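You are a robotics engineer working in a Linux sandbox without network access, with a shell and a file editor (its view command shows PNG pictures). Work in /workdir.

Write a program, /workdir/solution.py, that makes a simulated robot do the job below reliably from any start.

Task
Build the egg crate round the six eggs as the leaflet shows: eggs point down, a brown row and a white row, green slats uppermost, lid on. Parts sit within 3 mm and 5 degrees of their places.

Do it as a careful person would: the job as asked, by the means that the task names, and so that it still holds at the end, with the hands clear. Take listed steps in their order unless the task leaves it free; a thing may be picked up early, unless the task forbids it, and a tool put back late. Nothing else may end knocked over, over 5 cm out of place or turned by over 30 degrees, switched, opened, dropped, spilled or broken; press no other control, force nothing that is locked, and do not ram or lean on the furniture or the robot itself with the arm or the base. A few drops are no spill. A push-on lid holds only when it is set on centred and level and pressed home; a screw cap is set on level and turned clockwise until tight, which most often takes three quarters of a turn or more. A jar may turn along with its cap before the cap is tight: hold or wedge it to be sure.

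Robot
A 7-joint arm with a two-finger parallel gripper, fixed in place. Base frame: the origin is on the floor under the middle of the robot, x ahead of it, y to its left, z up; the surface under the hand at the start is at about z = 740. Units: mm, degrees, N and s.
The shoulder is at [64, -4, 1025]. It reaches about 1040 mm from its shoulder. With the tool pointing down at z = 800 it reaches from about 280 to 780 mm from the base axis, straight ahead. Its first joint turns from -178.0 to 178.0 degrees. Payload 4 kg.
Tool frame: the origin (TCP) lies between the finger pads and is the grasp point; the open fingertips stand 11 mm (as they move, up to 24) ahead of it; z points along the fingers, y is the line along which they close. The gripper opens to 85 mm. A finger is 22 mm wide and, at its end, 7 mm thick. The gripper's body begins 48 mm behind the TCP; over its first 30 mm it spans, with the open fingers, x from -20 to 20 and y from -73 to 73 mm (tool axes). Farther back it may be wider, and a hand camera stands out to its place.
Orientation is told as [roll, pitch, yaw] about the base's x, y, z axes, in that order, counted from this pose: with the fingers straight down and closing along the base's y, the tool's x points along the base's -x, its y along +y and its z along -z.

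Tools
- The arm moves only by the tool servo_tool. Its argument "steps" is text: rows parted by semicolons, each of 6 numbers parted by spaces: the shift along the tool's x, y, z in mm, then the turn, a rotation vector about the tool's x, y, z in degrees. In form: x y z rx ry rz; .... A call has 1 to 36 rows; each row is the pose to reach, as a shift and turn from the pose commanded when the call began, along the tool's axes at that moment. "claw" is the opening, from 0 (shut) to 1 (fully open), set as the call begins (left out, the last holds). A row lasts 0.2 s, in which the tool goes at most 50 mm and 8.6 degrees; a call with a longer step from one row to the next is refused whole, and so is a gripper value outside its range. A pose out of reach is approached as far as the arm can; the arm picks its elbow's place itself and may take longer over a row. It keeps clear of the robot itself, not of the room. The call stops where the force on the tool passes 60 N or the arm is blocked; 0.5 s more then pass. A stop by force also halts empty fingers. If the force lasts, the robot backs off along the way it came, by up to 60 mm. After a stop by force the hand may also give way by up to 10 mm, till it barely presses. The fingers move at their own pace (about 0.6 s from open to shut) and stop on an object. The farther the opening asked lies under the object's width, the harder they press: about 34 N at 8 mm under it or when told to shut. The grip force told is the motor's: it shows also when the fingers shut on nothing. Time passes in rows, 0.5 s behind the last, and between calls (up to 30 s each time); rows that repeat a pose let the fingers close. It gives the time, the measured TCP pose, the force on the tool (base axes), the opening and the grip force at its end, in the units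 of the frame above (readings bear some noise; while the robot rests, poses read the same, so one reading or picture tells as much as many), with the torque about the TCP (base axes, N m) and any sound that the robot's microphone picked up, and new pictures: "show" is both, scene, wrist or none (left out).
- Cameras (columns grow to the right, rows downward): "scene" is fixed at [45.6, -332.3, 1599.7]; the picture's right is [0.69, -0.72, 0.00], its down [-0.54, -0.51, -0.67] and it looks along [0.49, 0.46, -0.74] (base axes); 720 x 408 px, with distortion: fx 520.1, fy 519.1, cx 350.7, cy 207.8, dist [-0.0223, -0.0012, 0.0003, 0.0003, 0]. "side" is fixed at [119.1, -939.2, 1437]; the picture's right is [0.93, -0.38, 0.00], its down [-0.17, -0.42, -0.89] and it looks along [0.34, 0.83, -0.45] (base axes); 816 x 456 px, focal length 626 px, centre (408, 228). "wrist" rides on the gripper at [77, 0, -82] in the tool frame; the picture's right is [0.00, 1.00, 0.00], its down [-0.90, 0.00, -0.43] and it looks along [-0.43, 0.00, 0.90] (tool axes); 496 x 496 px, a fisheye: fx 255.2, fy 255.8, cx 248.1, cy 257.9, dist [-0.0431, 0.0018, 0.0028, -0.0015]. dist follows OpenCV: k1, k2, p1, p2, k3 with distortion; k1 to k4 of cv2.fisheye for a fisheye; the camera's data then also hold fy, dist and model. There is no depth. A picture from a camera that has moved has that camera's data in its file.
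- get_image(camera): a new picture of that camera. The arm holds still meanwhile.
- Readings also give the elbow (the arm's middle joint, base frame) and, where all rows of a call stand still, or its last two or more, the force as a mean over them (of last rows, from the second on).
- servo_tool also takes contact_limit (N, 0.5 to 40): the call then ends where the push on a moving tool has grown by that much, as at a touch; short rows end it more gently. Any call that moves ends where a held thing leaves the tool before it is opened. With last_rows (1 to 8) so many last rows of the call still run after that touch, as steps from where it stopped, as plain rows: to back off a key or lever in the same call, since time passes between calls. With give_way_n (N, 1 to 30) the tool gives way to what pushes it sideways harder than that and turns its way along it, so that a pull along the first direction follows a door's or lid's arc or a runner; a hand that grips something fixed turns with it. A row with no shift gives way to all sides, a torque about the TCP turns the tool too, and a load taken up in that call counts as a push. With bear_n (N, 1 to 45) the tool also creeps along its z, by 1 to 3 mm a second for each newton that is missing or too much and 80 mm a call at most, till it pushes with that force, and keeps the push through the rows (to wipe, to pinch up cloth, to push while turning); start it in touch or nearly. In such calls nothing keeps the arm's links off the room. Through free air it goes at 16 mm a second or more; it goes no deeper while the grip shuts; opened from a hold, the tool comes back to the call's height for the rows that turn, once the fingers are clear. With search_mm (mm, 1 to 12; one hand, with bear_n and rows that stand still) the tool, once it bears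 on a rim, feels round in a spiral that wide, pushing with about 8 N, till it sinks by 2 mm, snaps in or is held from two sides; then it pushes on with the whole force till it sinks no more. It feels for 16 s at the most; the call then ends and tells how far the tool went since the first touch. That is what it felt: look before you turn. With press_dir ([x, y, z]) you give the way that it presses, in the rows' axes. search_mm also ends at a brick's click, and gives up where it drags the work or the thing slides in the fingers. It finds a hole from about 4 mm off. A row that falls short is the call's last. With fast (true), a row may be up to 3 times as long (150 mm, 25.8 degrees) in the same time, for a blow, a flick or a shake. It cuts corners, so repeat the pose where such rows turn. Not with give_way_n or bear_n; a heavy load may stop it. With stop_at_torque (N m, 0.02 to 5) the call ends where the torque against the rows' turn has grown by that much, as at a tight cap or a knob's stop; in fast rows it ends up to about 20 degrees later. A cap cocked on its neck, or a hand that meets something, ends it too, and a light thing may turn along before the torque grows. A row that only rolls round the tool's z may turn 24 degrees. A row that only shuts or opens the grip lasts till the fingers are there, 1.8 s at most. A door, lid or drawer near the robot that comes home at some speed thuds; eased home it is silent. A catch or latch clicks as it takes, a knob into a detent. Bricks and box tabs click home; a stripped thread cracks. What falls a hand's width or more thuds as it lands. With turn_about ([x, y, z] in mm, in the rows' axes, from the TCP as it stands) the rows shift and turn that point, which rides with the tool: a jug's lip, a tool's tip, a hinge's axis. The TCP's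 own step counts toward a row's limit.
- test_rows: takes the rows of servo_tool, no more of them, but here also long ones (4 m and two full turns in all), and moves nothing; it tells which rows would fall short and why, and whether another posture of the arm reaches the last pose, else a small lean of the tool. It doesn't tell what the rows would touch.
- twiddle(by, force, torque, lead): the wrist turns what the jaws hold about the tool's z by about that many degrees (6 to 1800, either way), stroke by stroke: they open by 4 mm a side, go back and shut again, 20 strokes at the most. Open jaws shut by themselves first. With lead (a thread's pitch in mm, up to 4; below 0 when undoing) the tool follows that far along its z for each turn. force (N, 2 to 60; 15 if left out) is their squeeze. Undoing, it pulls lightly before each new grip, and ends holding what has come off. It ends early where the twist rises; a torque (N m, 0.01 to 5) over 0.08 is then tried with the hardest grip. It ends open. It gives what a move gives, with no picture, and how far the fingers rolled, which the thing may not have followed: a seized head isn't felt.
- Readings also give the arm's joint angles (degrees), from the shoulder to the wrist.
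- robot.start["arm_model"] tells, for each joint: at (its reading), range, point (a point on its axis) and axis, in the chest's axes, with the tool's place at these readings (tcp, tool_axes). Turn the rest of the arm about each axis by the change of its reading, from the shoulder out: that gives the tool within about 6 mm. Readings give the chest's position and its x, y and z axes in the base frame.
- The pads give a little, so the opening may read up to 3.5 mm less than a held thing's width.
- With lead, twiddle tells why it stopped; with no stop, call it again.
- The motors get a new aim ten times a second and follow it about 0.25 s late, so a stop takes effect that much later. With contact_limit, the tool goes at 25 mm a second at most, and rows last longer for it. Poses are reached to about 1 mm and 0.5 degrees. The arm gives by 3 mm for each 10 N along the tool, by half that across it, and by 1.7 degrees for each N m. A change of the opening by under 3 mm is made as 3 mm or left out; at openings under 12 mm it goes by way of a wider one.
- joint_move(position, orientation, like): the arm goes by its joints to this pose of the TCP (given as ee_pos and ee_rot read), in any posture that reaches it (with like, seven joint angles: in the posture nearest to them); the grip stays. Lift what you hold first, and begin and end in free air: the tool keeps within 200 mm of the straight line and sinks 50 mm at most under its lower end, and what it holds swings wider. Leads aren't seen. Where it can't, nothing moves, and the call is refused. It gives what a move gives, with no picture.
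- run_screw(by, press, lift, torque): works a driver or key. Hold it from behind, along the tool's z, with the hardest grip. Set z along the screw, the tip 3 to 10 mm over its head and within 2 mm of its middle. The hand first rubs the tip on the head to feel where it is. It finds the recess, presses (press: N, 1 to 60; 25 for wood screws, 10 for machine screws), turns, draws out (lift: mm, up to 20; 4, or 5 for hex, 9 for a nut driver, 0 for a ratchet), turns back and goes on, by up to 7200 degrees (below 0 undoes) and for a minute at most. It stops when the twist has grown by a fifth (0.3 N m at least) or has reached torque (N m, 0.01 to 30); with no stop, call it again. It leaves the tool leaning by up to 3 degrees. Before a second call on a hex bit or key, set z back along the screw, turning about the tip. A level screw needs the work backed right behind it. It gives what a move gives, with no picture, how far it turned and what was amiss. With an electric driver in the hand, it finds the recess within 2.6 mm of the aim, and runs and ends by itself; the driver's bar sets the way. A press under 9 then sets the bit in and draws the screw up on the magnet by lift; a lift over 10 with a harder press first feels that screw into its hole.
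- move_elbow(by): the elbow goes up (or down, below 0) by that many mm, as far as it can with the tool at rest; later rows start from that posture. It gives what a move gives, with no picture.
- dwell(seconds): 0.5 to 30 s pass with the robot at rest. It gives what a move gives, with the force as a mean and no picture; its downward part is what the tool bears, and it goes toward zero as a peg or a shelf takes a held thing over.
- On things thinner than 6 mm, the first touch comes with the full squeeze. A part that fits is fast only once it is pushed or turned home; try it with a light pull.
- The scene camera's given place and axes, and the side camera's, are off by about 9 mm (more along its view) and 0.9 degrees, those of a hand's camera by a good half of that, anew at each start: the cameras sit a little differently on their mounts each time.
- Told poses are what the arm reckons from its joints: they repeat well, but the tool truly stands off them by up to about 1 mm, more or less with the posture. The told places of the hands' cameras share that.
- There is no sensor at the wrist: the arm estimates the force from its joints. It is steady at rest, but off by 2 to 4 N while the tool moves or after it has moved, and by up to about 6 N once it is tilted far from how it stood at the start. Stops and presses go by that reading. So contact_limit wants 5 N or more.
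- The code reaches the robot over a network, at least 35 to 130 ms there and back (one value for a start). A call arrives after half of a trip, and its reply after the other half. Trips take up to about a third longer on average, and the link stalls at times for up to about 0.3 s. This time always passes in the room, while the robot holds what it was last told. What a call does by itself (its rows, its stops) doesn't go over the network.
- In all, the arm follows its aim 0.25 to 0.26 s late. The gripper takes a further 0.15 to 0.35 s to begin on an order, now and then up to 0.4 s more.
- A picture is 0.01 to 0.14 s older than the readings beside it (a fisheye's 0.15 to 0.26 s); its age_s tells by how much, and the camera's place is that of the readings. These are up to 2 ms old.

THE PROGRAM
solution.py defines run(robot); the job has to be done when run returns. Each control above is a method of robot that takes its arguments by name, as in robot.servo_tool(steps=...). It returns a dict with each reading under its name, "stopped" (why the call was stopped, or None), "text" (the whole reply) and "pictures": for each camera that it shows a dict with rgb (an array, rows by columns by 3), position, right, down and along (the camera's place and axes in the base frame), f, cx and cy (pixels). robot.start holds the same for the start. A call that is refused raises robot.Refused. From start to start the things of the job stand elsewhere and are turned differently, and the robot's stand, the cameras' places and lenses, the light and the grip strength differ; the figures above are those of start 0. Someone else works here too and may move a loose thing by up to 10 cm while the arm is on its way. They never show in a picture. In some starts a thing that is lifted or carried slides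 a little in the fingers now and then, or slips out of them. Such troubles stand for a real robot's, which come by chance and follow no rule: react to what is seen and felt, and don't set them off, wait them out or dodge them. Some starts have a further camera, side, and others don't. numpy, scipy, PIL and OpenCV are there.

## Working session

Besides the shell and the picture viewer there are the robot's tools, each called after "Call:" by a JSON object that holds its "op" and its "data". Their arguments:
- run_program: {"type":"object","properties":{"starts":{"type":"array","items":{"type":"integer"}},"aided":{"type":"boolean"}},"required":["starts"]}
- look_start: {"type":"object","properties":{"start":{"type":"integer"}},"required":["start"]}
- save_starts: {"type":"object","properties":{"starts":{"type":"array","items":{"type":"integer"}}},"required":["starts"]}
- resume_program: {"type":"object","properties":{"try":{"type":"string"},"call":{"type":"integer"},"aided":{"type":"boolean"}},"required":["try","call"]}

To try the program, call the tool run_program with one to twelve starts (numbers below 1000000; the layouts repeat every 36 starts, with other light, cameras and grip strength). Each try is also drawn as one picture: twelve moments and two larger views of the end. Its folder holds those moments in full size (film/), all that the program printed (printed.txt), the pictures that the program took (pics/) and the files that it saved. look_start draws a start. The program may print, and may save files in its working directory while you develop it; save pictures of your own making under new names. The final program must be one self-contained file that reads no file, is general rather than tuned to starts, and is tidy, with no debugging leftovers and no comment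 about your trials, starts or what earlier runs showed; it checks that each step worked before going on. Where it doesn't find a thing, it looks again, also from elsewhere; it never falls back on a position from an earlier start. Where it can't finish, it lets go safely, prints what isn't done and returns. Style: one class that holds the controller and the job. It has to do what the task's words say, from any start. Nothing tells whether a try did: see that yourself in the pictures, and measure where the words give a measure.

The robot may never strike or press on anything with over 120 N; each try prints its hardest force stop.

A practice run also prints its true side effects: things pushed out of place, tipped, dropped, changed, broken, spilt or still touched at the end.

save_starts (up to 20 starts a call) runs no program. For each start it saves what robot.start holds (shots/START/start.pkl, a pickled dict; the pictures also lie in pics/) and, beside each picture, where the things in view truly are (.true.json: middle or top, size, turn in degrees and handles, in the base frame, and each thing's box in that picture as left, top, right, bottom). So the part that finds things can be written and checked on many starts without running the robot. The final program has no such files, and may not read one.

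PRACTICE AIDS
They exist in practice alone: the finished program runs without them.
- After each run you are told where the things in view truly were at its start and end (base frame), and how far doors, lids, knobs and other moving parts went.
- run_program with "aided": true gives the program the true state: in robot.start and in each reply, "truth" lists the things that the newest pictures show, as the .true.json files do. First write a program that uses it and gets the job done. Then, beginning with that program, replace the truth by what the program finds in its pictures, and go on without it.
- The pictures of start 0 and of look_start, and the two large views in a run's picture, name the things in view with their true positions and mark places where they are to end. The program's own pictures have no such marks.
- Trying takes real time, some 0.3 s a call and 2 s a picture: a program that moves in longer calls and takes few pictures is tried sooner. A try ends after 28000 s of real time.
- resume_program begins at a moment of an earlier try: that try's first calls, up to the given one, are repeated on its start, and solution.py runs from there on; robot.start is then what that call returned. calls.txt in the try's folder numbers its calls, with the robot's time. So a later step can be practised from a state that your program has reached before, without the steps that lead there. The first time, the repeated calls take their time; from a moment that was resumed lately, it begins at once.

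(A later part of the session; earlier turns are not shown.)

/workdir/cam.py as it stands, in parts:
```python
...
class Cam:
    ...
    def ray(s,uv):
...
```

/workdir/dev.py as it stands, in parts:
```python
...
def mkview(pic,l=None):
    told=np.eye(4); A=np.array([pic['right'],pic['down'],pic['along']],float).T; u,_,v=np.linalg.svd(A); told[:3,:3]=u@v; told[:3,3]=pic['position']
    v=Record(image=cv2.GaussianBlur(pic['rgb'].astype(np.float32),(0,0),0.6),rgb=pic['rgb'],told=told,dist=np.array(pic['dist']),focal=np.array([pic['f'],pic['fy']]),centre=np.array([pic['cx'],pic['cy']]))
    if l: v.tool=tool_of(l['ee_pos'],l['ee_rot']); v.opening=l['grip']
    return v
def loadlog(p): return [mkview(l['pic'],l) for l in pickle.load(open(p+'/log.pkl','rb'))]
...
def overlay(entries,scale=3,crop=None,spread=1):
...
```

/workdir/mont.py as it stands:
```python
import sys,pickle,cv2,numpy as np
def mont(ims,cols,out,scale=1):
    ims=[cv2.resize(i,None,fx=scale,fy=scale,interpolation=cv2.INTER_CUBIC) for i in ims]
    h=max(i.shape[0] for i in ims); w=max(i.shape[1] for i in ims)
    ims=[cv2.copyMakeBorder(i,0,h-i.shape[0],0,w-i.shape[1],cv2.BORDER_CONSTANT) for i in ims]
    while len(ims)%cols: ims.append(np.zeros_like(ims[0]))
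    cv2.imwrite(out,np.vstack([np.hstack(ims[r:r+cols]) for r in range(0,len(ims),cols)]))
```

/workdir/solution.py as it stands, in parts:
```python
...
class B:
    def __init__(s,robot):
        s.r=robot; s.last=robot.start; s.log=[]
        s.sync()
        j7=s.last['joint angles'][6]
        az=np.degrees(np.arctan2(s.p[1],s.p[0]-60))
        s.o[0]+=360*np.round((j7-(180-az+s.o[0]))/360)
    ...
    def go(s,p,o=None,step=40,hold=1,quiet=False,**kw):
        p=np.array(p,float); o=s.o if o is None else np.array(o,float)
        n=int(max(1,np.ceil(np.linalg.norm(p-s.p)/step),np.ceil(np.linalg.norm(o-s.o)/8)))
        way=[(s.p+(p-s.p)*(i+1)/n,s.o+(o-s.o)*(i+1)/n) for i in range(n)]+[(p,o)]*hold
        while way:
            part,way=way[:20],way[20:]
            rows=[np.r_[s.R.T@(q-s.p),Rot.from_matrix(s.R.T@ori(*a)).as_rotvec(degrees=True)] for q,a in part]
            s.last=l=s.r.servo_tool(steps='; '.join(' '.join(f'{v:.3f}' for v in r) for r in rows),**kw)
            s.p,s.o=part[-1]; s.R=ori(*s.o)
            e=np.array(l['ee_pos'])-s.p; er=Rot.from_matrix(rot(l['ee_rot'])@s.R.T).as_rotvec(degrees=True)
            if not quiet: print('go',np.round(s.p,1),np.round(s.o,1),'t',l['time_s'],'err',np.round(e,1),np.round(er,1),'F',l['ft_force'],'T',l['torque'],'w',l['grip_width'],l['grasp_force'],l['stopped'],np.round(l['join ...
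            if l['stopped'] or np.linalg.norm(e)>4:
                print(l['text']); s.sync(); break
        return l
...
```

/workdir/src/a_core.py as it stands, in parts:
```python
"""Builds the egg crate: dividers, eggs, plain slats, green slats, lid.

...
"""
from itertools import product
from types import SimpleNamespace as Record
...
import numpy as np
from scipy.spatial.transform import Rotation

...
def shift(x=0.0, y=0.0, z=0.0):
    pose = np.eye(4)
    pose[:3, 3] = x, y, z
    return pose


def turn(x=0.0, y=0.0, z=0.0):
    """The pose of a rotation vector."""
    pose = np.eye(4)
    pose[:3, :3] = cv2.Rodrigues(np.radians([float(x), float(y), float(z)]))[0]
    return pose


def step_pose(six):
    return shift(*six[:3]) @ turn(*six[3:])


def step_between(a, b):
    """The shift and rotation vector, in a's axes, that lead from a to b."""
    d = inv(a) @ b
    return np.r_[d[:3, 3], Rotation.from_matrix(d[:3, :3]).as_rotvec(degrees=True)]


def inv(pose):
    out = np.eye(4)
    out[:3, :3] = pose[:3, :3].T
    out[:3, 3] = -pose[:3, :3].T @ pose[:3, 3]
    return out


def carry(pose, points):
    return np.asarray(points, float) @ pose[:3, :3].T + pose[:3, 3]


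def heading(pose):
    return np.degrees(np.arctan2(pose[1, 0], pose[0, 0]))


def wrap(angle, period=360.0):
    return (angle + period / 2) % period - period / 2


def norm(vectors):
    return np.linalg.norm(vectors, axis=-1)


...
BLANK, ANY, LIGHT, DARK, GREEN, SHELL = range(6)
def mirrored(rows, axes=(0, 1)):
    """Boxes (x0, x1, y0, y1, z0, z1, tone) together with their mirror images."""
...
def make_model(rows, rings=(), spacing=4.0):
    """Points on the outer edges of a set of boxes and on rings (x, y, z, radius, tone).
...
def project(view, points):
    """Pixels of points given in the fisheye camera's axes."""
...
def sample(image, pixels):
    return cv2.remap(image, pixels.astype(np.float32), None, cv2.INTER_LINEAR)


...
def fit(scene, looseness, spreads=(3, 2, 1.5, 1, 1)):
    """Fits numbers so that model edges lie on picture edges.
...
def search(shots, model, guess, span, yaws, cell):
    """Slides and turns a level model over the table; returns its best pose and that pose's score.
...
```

View /workdir/v/a.png

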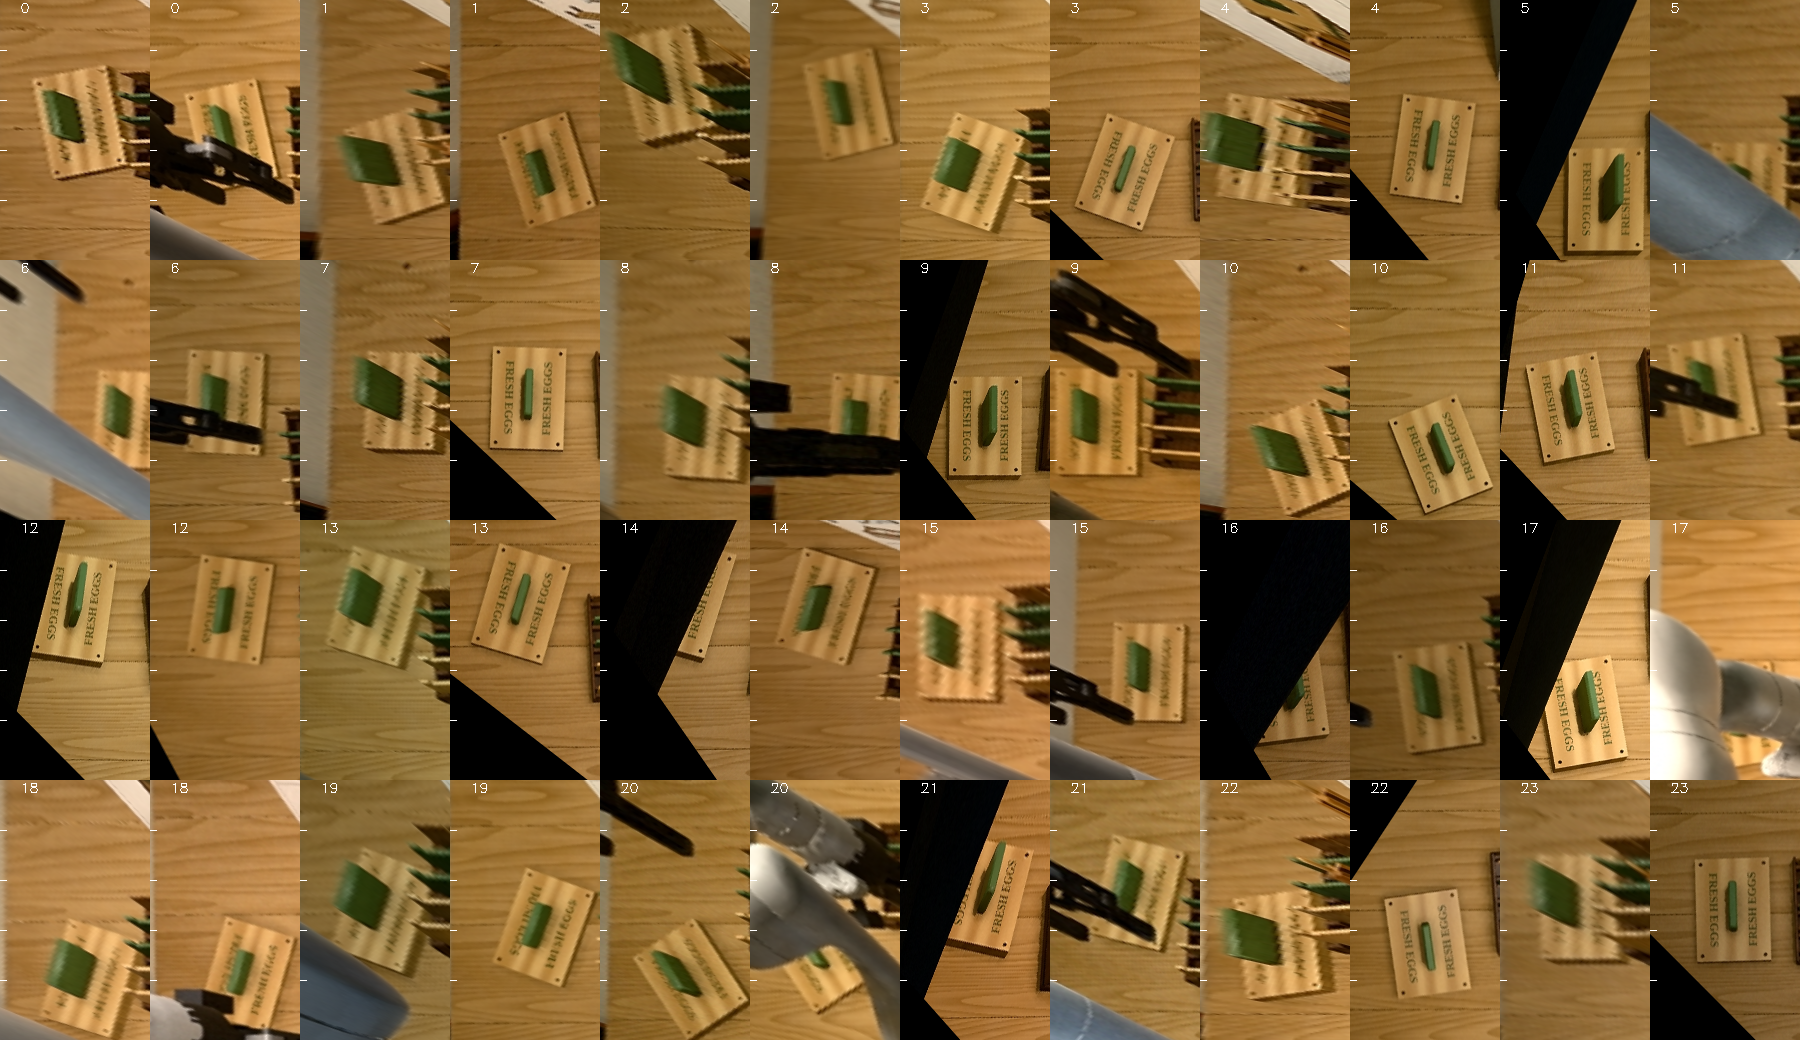

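```bash
cd /workdir; cat > t8.py <<'E'
from dev import *
from cam import Cam
d=pickle.load(open('shots/0/start.pkl','rb'))
A,B=Cam(d['pictures']['side']),Cam(d['pictures']['scene'])
def tri(obs):
    M=np.zeros((3,3)); b=np.zeros(3)
    for c,uv in obs:
        r=c.ray(uv); P=np.eye(3)-np.outer(r,r); M+=P; b+=P@c.c
    return np.linalg.solve(M,b)
tr=tri([(A,(605,140)),(B,(510,62))]); br=tri([(A,(533,262)),(B,(450,185))]); tl=tri([(A,(505,92)),(B,(363,-3))])
print(tr,br,tl,norm(tr-br),np.degrees(np.arccos((tr-br)[2]/norm(tr-br))),norm(tr-tl))
ims=[]
for s in range(1,7):
    V=loadlog(f'runs/007_start{s}'); v=V[1]
    g=np.stack(np.meshgrid(np.arange(550,1000,1.5),np.arange(-100,700,1.5),[742.],indexing='ij'),-1)[:,:,0]
    im=sample(v.rgb,project(v,carry(inv(v.told),g)))[::-1,::-1,::-1].copy()
    for x in (600,700,800,900): cv2.line(im,(0,int((1000-x)/1.5)),(16,int((1000-x)/1.5)),(255,255,255))
    ims.append(im)
mont(ims,3,'v/a.png')
E
python3 t8.py
```

```text
[993.44  92.25 993.39] [843.84  95.45 724.1 ] [996.34 522.34 993.76] 308.06554115188834 29.058311481455426 430.1007636621878
```

View /workdir/v/a.png

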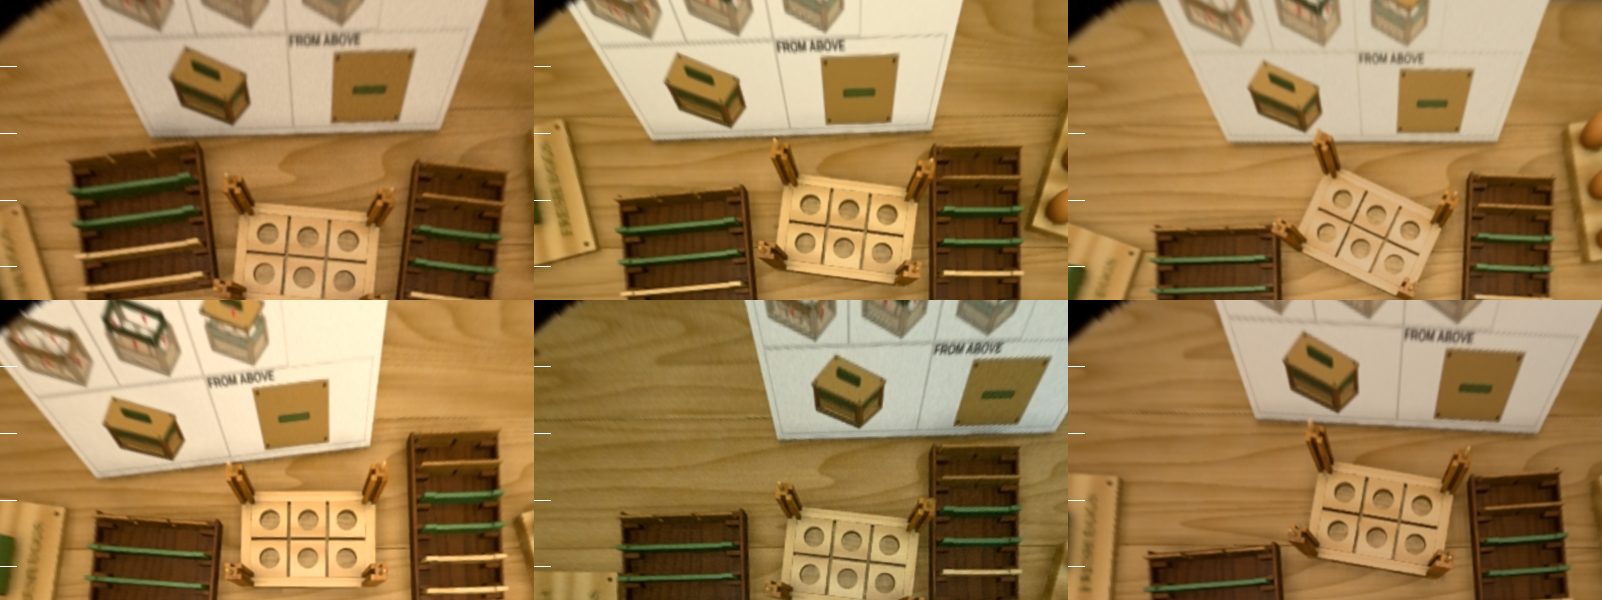

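```bash
cd /workdir; cat > src/b_models.py <<'E'
# ---------------------------------------------------------------- the kit
# Each thing's origin lies in the middle of its underside, x along its length.

TABLE = 740.0
SEAT, FLOOR, DIVIDER_TOP, POST_TOP, PEG_TOP = 8.0, 18.0, 36.0, 79.7, 93.0
CELLS = [(x, y) for x in (-56, 0, 56) for y in (-28, 28)]
PEGS = [(x, y) for x in (-90.5, 90.5) for y in (-62.5, 62.5)]
RACK_PITCH = 44.0
EGG_RADIUS, EGG_WAIST, EGG_HEIGHT = 21.5, 33.0, 56.5

FRAME = make_model(mirrored([
    (-98, 98, -70, 70, 0, SEAT, ANY),
    (-98, 98, 56, 70, SEAT, FLOOR, LIGHT), (84, 98, -56, 56, SEAT, FLOOR, LIGHT),
    (-25.7, 25.7, 2.3, 56, SEAT, FLOOR, LIGHT), (30.3, 84, 2.3, 56, SEAT, FLOOR, LIGHT),
    (83, 98, 55, 70, FLOOR, POST_TOP, ANY), (78, 83, 63.5, 70, FLOOR, POST_TOP, ANY),
    (91.5, 98, 50, 55, FLOOR, POST_TOP, ANY), (78, 84.5, 50, 55, FLOOR, POST_TOP, ANY),
    (78, 83, 55, 56.5, FLOOR, POST_TOP, ANY), (87.5, 93.5, 59.5, 65.5, POST_TOP, PEG_TOP, BLANK),
]), [(x, y, FLOOR, 15, LIGHT) for x, y in CELLS])

LID = make_model([(-102, 102, -74, 74, 0, 8, ANY), (-45, 45, -8, 8, 8, 26, GREEN)],
                 [(x, y, 8, 3.2, LIGHT) for x, y in PEGS])

EGG_BULK = make_model([(-22, 22, -15, 15, 12, 50, BLANK), (-15, 15, -22, 22, 12, 50, BLANK),
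                       (-14, 14, -14, 14, 0, 57, BLANK)])


def slat_boxes(length, tone):
    ear = length / 2 - 15
    return mirrored([(-ear, ear, -3, 3, 4, 26, tone), (ear, length / 2, -3, 3, 0, 30, tone)])


LONG_DIVIDER = mirrored([(-83, 83, -2, 2, 0, 14, LIGHT), (-25.5, 25.5, -2, 2, 14, 28, LIGHT),
                         (30.5, 83, -2, 2, 14, 28, LIGHT)])
CROSS_DIVIDER = mirrored([(-55, 55, -2, 2, 14, 28, LIGHT), (2.5, 55, -2, 2, 0, 14, LIGHT)])


def rack_boxes(length, slots):
    """A rack; its origin lies under the first slot, and the others follow along y."""
    rail, end = length / 2 + 4, RACK_PITCH * (slots - 1) + 14
    return mirrored([(-rail, rail, -14, end, 0, SEAT, DARK), (rail, rail + 5, -14, end, 0, 20, DARK)], (0,))


def egg_outline(eye):
    """The outline of an upright egg, seen from an eye given in the egg's axes."""
    a = np.radians(np.linspace(-80, 80, 65))
    r = EGG_RADIUS * np.cos(a)
    z = EGG_WAIST + np.sin(a) * np.where(a > 0, EGG_HEIGHT - EGG_WAIST, EGG_WAIST)
    around = np.radians(np.arange(0, 360, 6))[:, None]
    radial = np.stack([np.cos(around), np.sin(around), 0 * around], -1)
    points = r[:, None] * radial + z[:, None] * [0, 0, 1]
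    normals = np.gradient(z)[:, None] * radial - np.gradient(r)[:, None] * [0, 0, 1]
    normals /= norm(normals)[..., None]
    grazing = np.abs((normals * (eye - points)).sum(-1)).argmin(1)
    points, normals = (v[np.arange(len(around)), grazing] for v in (points, normals))
    tangent = np.cross(normals, eye - points)
    none = np.zeros((0, 3))
    return Record(low=none, high=none, points=points, tangent=tangent / norm(tangent)[:, None], out=normals,
                  up=0 * normals, tone=np.full(len(points), SHELL), top=np.ones(len(points), bool))


# ---------------------------------------------------------------- the robot

DOWN = np.diag([-1.0, 1.0, -1.0, 1.0])
SHOULDER = np.array([60.0, 0.0, 1025.0])
WRIST_TO_TCP = 309.0
FULL_OPENING = 85.0


def tip_length(opening):
    """How far the fingertips stand ahead of the TCP."""
    return np.sqrt(57.15 ** 2 - (opening / 2 - 5.2) ** 2) - 33.15


@lru_cache(None)
def hand_model(opening):
    """The fingers, the gripper's body and the camera, in the tool's axes."""
    w, tip = opening / 2, tip_length(opening)
    return make_model(mirrored([
        (-11.5, 11.5, w, w + 8, tip - 40, tip + 0.5, ANY), (-14.5, 14.5, w, w + 15, tip - 50, tip - 9, ANY),
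        (-20, 20, 0, w + 30, -50, tip - 42, ANY), (-20, 20, 0, 64 + w / 4, -80, -36, ANY),
        (-40, 40, -45, 45, -160, -80, ANY), (40, 100, -25, 25, -160, -100, ANY)], (1,)), spacing=8)


def stretch(tool):
    """The distance from the shoulder to the wrist, with the tool at this pose."""
    return norm(carry(tool, [0, 0, -WRIST_TO_TCP]) - SHOULDER)


def tool_yaw(tool):
    return np.degrees(np.arctan2(-tool[0, 1], tool[1, 1]))


def bearing(tool):
    x, y, _ = carry(tool, [0, 0, -WRIST_TO_TCP]) - SHOULDER
    return np.degrees(np.arctan2(y, x))


def grip_pose(along, height, lean, opening):
    """The tool in a thing's axes, with its fingertips at this place; it leans toward the thing's +x."""
    return shift(along, 0, height) @ DOWN @ turn(y=lean) @ shift(z=-tip_length(opening))


E
sed -i 's/^from itertools import product/from functools import lru_cache\nfrom itertools import product/' src/a_core.py
cat > src/c_job.py <<'E'
class EggCrate:
    """The controller and the job."""

    def __init__(self, robot):
        self.robot = robot
        self.reply = robot.start
        self.aim = self.tool()
        self.told_mount = inv(self.aim) @ self.told_camera(robot.start['pictures']['wrist'])
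        self.mount = self.told_mount
        self.table = TABLE
        self.things = []
        self.held = None
        self.frame = self.add('frame', FRAME)

    # ------------------------------------------------------------ moving

    def tool(self):
        """The measured pose of the tool."""
        pose = shift(*self.reply['ee_pos'])
        pose[:3, :3] = Rotation.from_euler('xyz', self.reply['ee_rot'], degrees=True).as_matrix()
        return pose @ DOWN

    def send(self, poses, **options):
        """Runs through the poses, one row each. Returns why it stopped early, or None."""
        while poses:
            rows = []
            for pose in poses[:36]:
                rows.append(np.round(step_between(self.aim, pose), 1))
                if norm(rows[-1][3:]) > 150:
                    break
            poses = poses[len(rows):]
            steps = '; '.join(' '.join(f'{value:.1f}' for value in row) for row in rows)
            self.reply = self.robot.servo_tool(steps=steps, **options)
            self.aim = self.aim @ step_pose(rows[-1])
            if self.reply['stopped']:
                dbg('STOPPED', self.reply['stopped'], self.reply['ee_pos'], self.reply['ft_force'])
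                self.aim = self.tool()
                return self.reply['stopped']
        return None

    def leg(self, start, goal, roll, pace):
        """Poses along a straight line, easing in and out; roll is the last joint's angle at the start."""
        swing = wrap(tool_yaw(goal) - tool_yaw(start))
        end_roll = roll + swing - (bearing(goal) - bearing(start))
        if abs(end_roll) > 180:
            swing, end_roll = swing - 360 * np.sign(end_roll), wrap(end_roll)
        facing = shift(*-start[:3, 3]) @ start
        tilt = step_between(turn(z=swing) @ facing, goal)[3:]
        way = goal[:3, 3] - start[:3, 3]
        count = int(np.ceil(np.pi / 2 * max(norm(way) / pace, np.hypot(swing, norm(tilt)) / 7.5, 0.1)))
        shares = (1 - np.cos(np.pi * np.arange(1, count + 1) / count)) / 2
        return [shift(*start[:3, 3] + s * way) @ turn(z=s * swing) @ facing @ turn(*s * tilt)
                for s in shares], end_roll

    def move(self, *goals, pace=45.0, **options):
        """Goes through the goals in free air.

        The arm ignores changes of under a millimetre, so it comes to the last
        goal by a row that is just long enough to be followed exactly.
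        """
        last = goals[-1]
        way = ([self.aim] + list(goals))[-2][:3, 3] - last[:3, 3]
        way = way / norm(way) if norm(way) > LAST_ROW else np.array([0, 0, 1.0])
        poses, roll = [self.aim], self.reply['joint angles'][6]
        for goal in list(goals[:-1]) + [shift(*way * LAST_ROW) @ last]:
            more, roll = self.leg(poses[-1], goal, roll, pace)
            poses += more
        stop = self.send(poses[1:] + [last, last], **options)
        dbg('move', last[:3, 3], round(tool_yaw(last)), 'err', step_between(last, self.tool()), 'st %.0f' % stretch(last), 't', self.reply['time_s'], level=2)
        if not stop and norm(self.tool()[:3, 3] - last[:3, 3]) > 4:
            self.aim = self.tool()
            return 'the arm fell short'
        return stop

    def travel(self, goal, **options):
        """Goes up, across above everything, and down to the goal."""
        def lifted(pose):
            return shift(z=max(self.table + TRAVEL_HEIGHT - pose[2, 3], 0)) @ pose

        goals = [pose for pose in (lifted(self.aim), lifted(goal)) if
                 min(norm(step_between(pose, end)) for end in (self.aim, goal)) > 3]
        return self.move(*goals, goal, **options)

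    def creep(self, goal, **options):
        """Goes straight to the goal in short rows."""
        step = step_between(self.aim, goal)
        count = max(1, int(norm(step[:3]) / LAST_ROW), int(np.ceil(norm(step[3:]) / 3)))
        return self.send([self.aim @ step_pose(step * i / count) for i in range(1, count + 1)] + [goal], **options)

    def grip(self, opening):
        """Sets the fingers; returns their width."""
        self.send([self.aim], claw=opening / FULL_OPENING)
        return self.reply['grip_width']

    def held_back(self):
        """How far above its aim the tool is held by what it bears on."""
        return self.tool()[2, 3] - self.aim[2, 3]

    # ------------------------------------------------------------ seeing

    @staticmethod
    def told_camera(picture):
        pose = shift(*picture['position'])
        axes = np.array([picture['right'], picture['down'], picture['along']], float).T
        pose[:3, :3] = Rotation.from_matrix(axes).as_matrix()
        return pose

    def look(self):
        """A picture from the hand camera, with the tool's pose."""
        picture = self.robot.get_image(camera='wrist')['pictures']['wrist']
        tool = self.told_camera(picture) @ inv(self.told_mount)
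        tool[:3, 3] = self.reply['ee_pos']
        view = Record(image=cv2.GaussianBlur(picture['rgb'].astype(np.float32), (0, 0), 0.6), tool=tool,
                      hand=hand_model(round(self.reply['grip_width'])), dist=np.array(picture['dist']),
                      focal=np.array([picture['f'], picture['fy']]), centre=np.array([picture['cx'], picture['cy']]))
        dbg_view(self, view, picture)
        return view

    def viewpoint(self, target, distance, yaw, lean):
        """The tool pose from which the camera looks at a point from this far."""
        tool = turn(z=yaw) @ DOWN @ turn(y=lean)
        return shift(*(target - carry(tool @ self.mount, [0, 0, distance]))) @ tool

    def add(self, name, model, **facts):
        """A thing; its pose counts from its parent, which is the world, the hand or another thing."""
        thing = Record(name=name, model=model, pose=None, parent=None, **facts)
        self.things.append(thing)
        return thing

    def where(self, thing, tool=None):
        if thing is self.held:
            return (self.aim if tool is None else tool) @ thing.pose
        return thing.pose if thing.parent is None else self.where(thing.parent) @ thing.pose

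    def put(self, thing, pose, tool=None):
        """Notes where a thing is in the world."""
        thing.pose = thing.pose @ inv(self.where(thing, tool)) @ pose

    def solids(self, view, without):
        return [(view.hand, view.tool)] + [(t.model, self.where(t, view.tool)) for t in self.things
                                           if t.pose is not None and t is not without]

    def measure(self, thing, view, looseness, guess=None, pivot=(0, 0, 0), spreads=(3, 2, 1.5, 1, 1)):
        """Fits a thing to a view; returns its pose and how well it fits. Nothing is noted."""
        camera = inv(view.tool @ self.mount)
        start = (self.where(thing, view.tool) if guess is None else guess) @ shift(*pivot)
        back = inv(shift(*pivot))
        solids = [(model, camera @ pose) for model, pose in self.solids(view, thing)]
        model = egg_outline(inv(camera @ start @ back)[:3, 3]) if thing.model is EGG_BULK else thing.model
        result = fit(lambda x: [(view, model, camera @ start @ step_pose(x) @ back, solids)], looseness, spreads)
        pose = start @ step_pose(result.numbers) @ back
        dbg_fit(self, thing, view, model, camera @ pose, solids, result)
        return Record(pose=pose, change=result.numbers, errors=result.errors, share=result.shares[0],
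                      count=result.counts[0])

    def sweep(self, model, views, guess, span, swing, cell):
        """Searches the table round a guess for a level model."""
        shots = [(v, v.tool @ self.mount, [(v.hand, v.tool)]) for v in views]
        step = np.degrees(1.5 * cell / norm(model.points[:, :2]).max())
        count = int(swing / step)
        return search(shots, model, guess, span, step * np.arange(-count, count + 1), cell)

    def level(self, pose, height=0.0):
        """The pose, set level at this height over the table."""
        return shift(pose[0, 3], pose[1, 3], self.table + height) @ turn(z=heading(pose))

    # ------------------------------------------------------------ getting to know the table

    def overview(self):
        views = []
        for y in sorted((560, 230, -100), key=lambda y: abs(y - self.aim[1, 3] - 300)):
            self.travel(shift(476, y, self.table + 257) @ turn(z=-180) @ DOWN @ turn(y=20), claw=0)
            views.append(self.look())
        return views

    def calibrate(self):
        """Finds where the camera really sits on the hand, from the frame as seen from several sides."""
        sights = []
        for yaw, lean in ((-180, 25), (-180, 0), (-100, 30), (-90, 0), (-15, 0), (-15, -20)):
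            self.travel(self.viewpoint(carry(self.frame.pose, [0, 0, FLOOR]), 225, yaw, lean))
            view = self.look()
            guess, _ = self.sweep(FRAME, [view], self.frame.pose, 130, 30, 2.0)
            found = self.measure(self.frame, view, [8, 8, 15, 1.5, 1.5, 3], guess, spreads=(6, 4, 3, 2, 1.5, 1, 1))
            self.frame.pose = self.level(found.pose)
            sights.append((view.tool, inv(view.tool @ self.mount) @ found.pose))
        corners = np.array([(x, y, z) for x, y in PEGS for z in (FLOOR, 50)])

        def misses(x):
            frame = self.frame.pose @ shift(*x[6:9]) @ turn(z=x[9])
            return np.ravel([carry(tool @ self.mount @ step_pose(x[:6]) @ seen, corners) - carry(frame, corners)
                             for tool, seen in sights])

        result = least_squares(misses, np.zeros(10))
        x = result.x
        dbg('calib', x, 'rms', np.sqrt((result.fun.reshape(len(sights), -1) ** 2).mean(1)))
        self.mount = self.mount @ step_pose(x[:6])
        self.frame.pose = self.frame.pose @ shift(*x[6:9]) @ turn(z=x[9])
        self.table = self.frame.pose[2, 3]

    def find_rack(self, name, length, dividers, views, y):
        rows = [slat_boxes(length, LIGHT)] * 2 + [slat_boxes(length, GREEN)] * 2 + dividers
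        boxes = rack_boxes(length, len(rows))
        slots = [shift(0, RACK_PITCH * i, SEAT) for i in range(len(rows))]
        filled = make_model(boxes + [(*r[:2], r[2] + s[1, 3], r[3] + s[1, 3], r[4] + SEAT, r[5] + SEAT, r[6])
                                     for part, s in zip(rows, slots) for r in part], spacing=8)
        rack = self.add(name, make_model(boxes))
        rack.pose, score = self.sweep(filled, views, shift(520, y, self.table) @ turn(z=-90), 170, 30, 2.5)
        dbg(name, rack.pose[:3, 3], heading(rack.pose), score)
        parts = []
        for i, (boxes, slot) in enumerate(zip(rows, slots)):
            kind = ('plain slat', 'green slat', 'divider')[i // 2]
            part = self.add(f'{name.split()[0]} {kind}', make_model(boxes, spacing=3), length=2 * np.max(boxes),
                            thickness=4 if kind == 'divider' else 6, top=28 if kind == 'divider' else 26)
            part.parent, part.pose = rack, slot
            parts.append(part)
        return parts

    def survey(self):
        views = self.overview()
        self.frame.pose, score = self.sweep(FRAME, views, shift(620, 240, self.table) @ turn(z=-90), 170, 45, 2.5)
        self.calibrate()
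        self.long_parts = self.find_rack('long rack', 165, [LONG_DIVIDER], views, 470)
        self.short_parts = self.find_rack('short rack', 109, [CROSS_DIVIDER] * 2, views, 30)

    # ------------------------------------------------------------ flat parts

    def choose_grip(self, part, place, offsets):
        """The grip, and the sideways tilt for the pick, with which the arm reaches both ends of the way."""
        for roll, lean, along in product((0, 4, 8), (15, 20, 25), offsets):
            grip = grip_pose(along, part.top - 11, lean, part.thickness)
            pick = self.where(part) @ shift(z=4) @ turn(x=roll) @ shift(z=-4) @ grip
            if stretch(shift(z=45) @ pick) < 726 and stretch(shift(z=90) @ self.frame.pose @ place @ grip) < 720:
                return grip, roll
        raise RuntimeError('out of reach')

    def take(self, part, grip, roll):
        tilt = shift(z=4) @ turn(x=roll) @ shift(z=-4)
        self.travel(self.where(part) @ tilt @ shift(z=40) @ grip, claw=18 / FULL_OPENING)
        found = self.measure(part, self.look(), [3, 3, 0.3, 0.3, 0.1, 2], spreads=(5, 3, 2, 1.5, 1, 1))
        self.put(part, self.level(found.pose, SEAT))
        seat = self.where(part) @ tilt
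        self.move(seat @ shift(z=15) @ grip)
        self.creep(seat @ grip, contact_limit=8)
        width = self.grip(0)
        dbg('gripped', width, self.reply['grasp_force'], step_between(self.aim, self.tool()))
        part.parent, part.pose, self.held = None, inv(self.tool()) @ seat, part
        part.pose = inv(grip)
        self.move(seat @ shift(z=14) @ grip, shift(z=45) @ seat @ grip, pace=15)

    def sight(self, part):
        """Measures the frame and the held part in one picture."""
        view = self.look()
        found = self.measure(self.frame, view, [2, 2, 1, 0.1, 0.1, 1])
        self.frame.pose = found.pose
        pivot = inv(part.pose)[:3, 3]
        seen = self.measure(part, view, [2, 0.5, 1, 0.3, 0.5, 0.3], view.tool @ part.gripped, pivot)
        self.put(part, seen.pose, view.tool)
        dbg('aim-view', step_between(self.aim, view.tool), level=2)
        self.aim = view.tool

    def insert(self, part, place, entry):
        """Brings the held part to its place; entry is the height over its place at which it first engages."""
        def tool_at(height):
            return self.frame.pose @ shift(z=height) @ place @ inv(part.pose)

        part.gripped = part.pose
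        self.travel(tool_at(entry + 22))
        self.sight(part)
        for attempt in range(8):
            self.move(tool_at(entry + 5))
            self.sight(part)
            dbg('offset', step_between(self.frame.pose @ shift(z=entry + 5) @ place, self.where(part)))
            self.creep(tool_at(entry - 3))
            dbg('try', attempt, 'err', step_between(self.frame.pose @ shift(z=entry - 3) @ place, self.where(part, self.tool())), 'F', self.reply['ft_force'], self.reply['torque'])
            if self.held_back() < 0.9:
                break
        self.creep(tool_at(part.drop), contact_limit=6)
        dbg('down', step_between(self.frame.pose @ place, self.where(part, self.tool())), 'F', self.reply['ft_force'])
        self.grip(12)
        self.held, part.parent, part.pose = None, self.frame, place
        self.move(shift(z=45) @ self.aim, pace=15)
        view = self.look()
        self.frame.pose = self.measure(self.frame, view, [2, 2, 1, 0.1, 0.1, 1]).pose
        self.measure(part, view, [1, 0.5, 3, 0.5, 2, 0.3])

    def fit_part(self, part, place, entry, offsets, drop=0.0):
        dbg('=====', part.name)
        part.drop = drop
        grip, roll = self.choose_grip(part, place, offsets)
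        self.take(part, grip, roll)
        self.insert(part, place, entry)

    def build(self):
        self.survey()
        across = turn(z=-90)
        self.fit_part(self.long_parts[4], shift(z=SEAT), FLOOR - SEAT, (0, 10))
        for part, x in zip(self.short_parts[4:], (-28, 28)):
            self.fit_part(part, shift(x, 0, SEAT) @ across, FLOOR - SEAT, (24,))
        for row, (height, drop) in enumerate(((FLOOR, 5), (FLOOR + 30, 0))):
            for i, side in enumerate((1, -1)):
                self.fit_part(self.long_parts[2 * row + i], shift(0, 60 * side, height), POST_TOP - height, (28,), drop)
            for i, side in enumerate((-1, 1)):
                self.fit_part(self.short_parts[2 * row + i], shift(88 * side, 0, height) @ across, POST_TOP - height, (0,), drop)


LAST_ROW = 2.6
TRAVEL_HEIGHT = 150.0


def run(robot):
    EggCrate(robot).build()
E
sed -i 's/^from scipy.spatial.transform import Rotation/from scipy.optimize import least_squares\nfrom scipy.spatial.transform import Rotation/' src/a_core.py
cat > src/z_dev.py <<'E'


import pickle as _pk, os as _os
np.set_printoptions(suppress=True, linewidth=200, precision=2)
_log = open('dbg.txt', 'w'); _n = [0, 0]
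def dbg(*a, level=1):
    print(*[round(x, 2) if isinstance(x, (float, np.floating)) else x for x in a], file=_log, flush=True)
def dbg_view(job, view, picture):
    _n[0] += 1; view.n = _n[0]; view.rgb = picture['rgb']
def dbg_fit(job, thing, view, model, pose, solids, r):
    _n[1] += 1
    dbg('  fit', _n[1], 'view', view.n, thing.name, r.numbers, 'share %.2f/%d' % (r.shares[0], r.counts[0]), 'se', r.errors)
    v = Record(**{k: x for k, x in vars(view).items() if k != 'image'})
    _pk.dump((thing.name, v, model, pose, [(Record(low=m.low, high=m.high), p) for m, p in solids], job.mount), open('fit%04d.pkl' % _n[1], 'wb'))
E
cat > build.sh <<'E'
cd /workdir; cat src/a_core.py src/b_models.py src/c_job.py src/z_dev.py $1 > solution.py; python3 -m pyflakes solution.py 2>/dev/null; python3 -c "import ast;ast.parse(open('solution.py').read())"
E
cat >> dev.py <<'E'
def loadfit(run,n):
    name,v,M,T,sol,mount=pickle.load(open(glob.glob(f'/workdir/runs/{run}*')[0]+'/fit%04d.pkl'%n,'rb'))
    v.image=cv2.GaussianBlur(v.rgb.astype(np.float32),(0,0),0.6); v.mount=mount; v.name=name
    return v,M,T,sol
E
cat > ov.py <<'E'
import sys
from dev import *
# ov.py run scale cols n[,n..] ...
run,scale,cols=sys.argv[1],float(sys.argv[2]),int(sys.argv[3])
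mont([overlay([loadfit(run,int(n)) for n in a.rstrip('f').split(',')],scale,(0,0,496,420) if a.endswith('f') else None) for a in sys.argv[4:]],cols,'v/m.png')
E
sh build.sh
```

```text
(no output)
```

Call:
{"op": "run_program", "data": {"starts": [4]}}

```text
start 4: the program ran to its end; ended at 350 s after 220 calls; force stops 0; side effects: none; picture: runs/008_start4/film.png
truly, at the start (base frame, mm): egg crate frame middle [639.0, 242.0, 786.0], turned -90.0 degrees; long slat middle [486.0, 478.0, 763.0], turned -94.0 degrees; short slat middle [562.0, 24.0, 763.0], turned -88.0 degrees; long slat middle [530.0, 475.0, 763.0], turned -94.0 degrees; short slat middle [606.0, 25.0, 763.0], turned -88.0 degrees; long slat middle [573.0, 471.0, 763.0], turned -94.0 degrees; short slat middle [650.0, 26.0, 763.0], turned -88.0 degrees; long slat middle [617.0, 468.0, 763.0], turned -94.0 degrees; short slat middle [694.0, 27.0, 763.0], turned -88.0 degrees; long divider middle [661.0, 465.0, 762.0], turned -94.0 degrees; cross divider middle [738.0, 29.0, 762.0], turned -88.0 degrees; cross divider middle [782.0, 30.0, 762.0], turned -88.0 degrees; brown egg middle [508.0, -141.0, 776.0], turned -74.0 degrees; brown egg middle [581.0, -120.0, 776.0], turned -74.0 degrees; brown egg middle [654.0, -99.0, 776.0], turned -74.0 degrees; white egg middle [529.0, -214.0, 776.0], turned -74.0 degrees
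truly, at the end (base frame, mm): egg crate frame middle [638.0, 244.0, 786.0], turned -91.0 degrees; long slat middle [698.0, 243.0, 795.0], turned -91.0 degrees; short slat middle [640.0, 332.0, 773.0], turned 179.0 degrees; long slat middle [577.0, 245.0, 773.0], turned -91.0 degrees; short slat middle [636.0, 156.0, 773.0], turned 179.0 degrees; long slat middle [697.0, 243.0, 827.0], turned -91.0 degrees; short slat middle [639.0, 332.0, 803.0], turned 179.0 degrees; long slat middle [577.0, 246.0, 803.0], turned -91.0 degrees; short slat middle [636.0, 156.0, 803.0], turned 179.0 degrees; long divider middle [637.0, 244.0, 760.0], turned -91.0 degrees; cross divider middle [638.0, 272.0, 760.0], turned 179.0 degrees; cross divider middle [637.0, 216.0, 760.0], turned 179.0 degrees; brown egg middle [508.0, -141.0, 776.0], turned -74.0 degrees; brown egg middle [581.0, -120.0, 776.0], turned -74.0 degrees; brown egg middle [654.0, -99.0, 776.0], turned -74.0 degrees; white egg middle [529.0, -214.0, 776.0], turned -74.0 degrees
```

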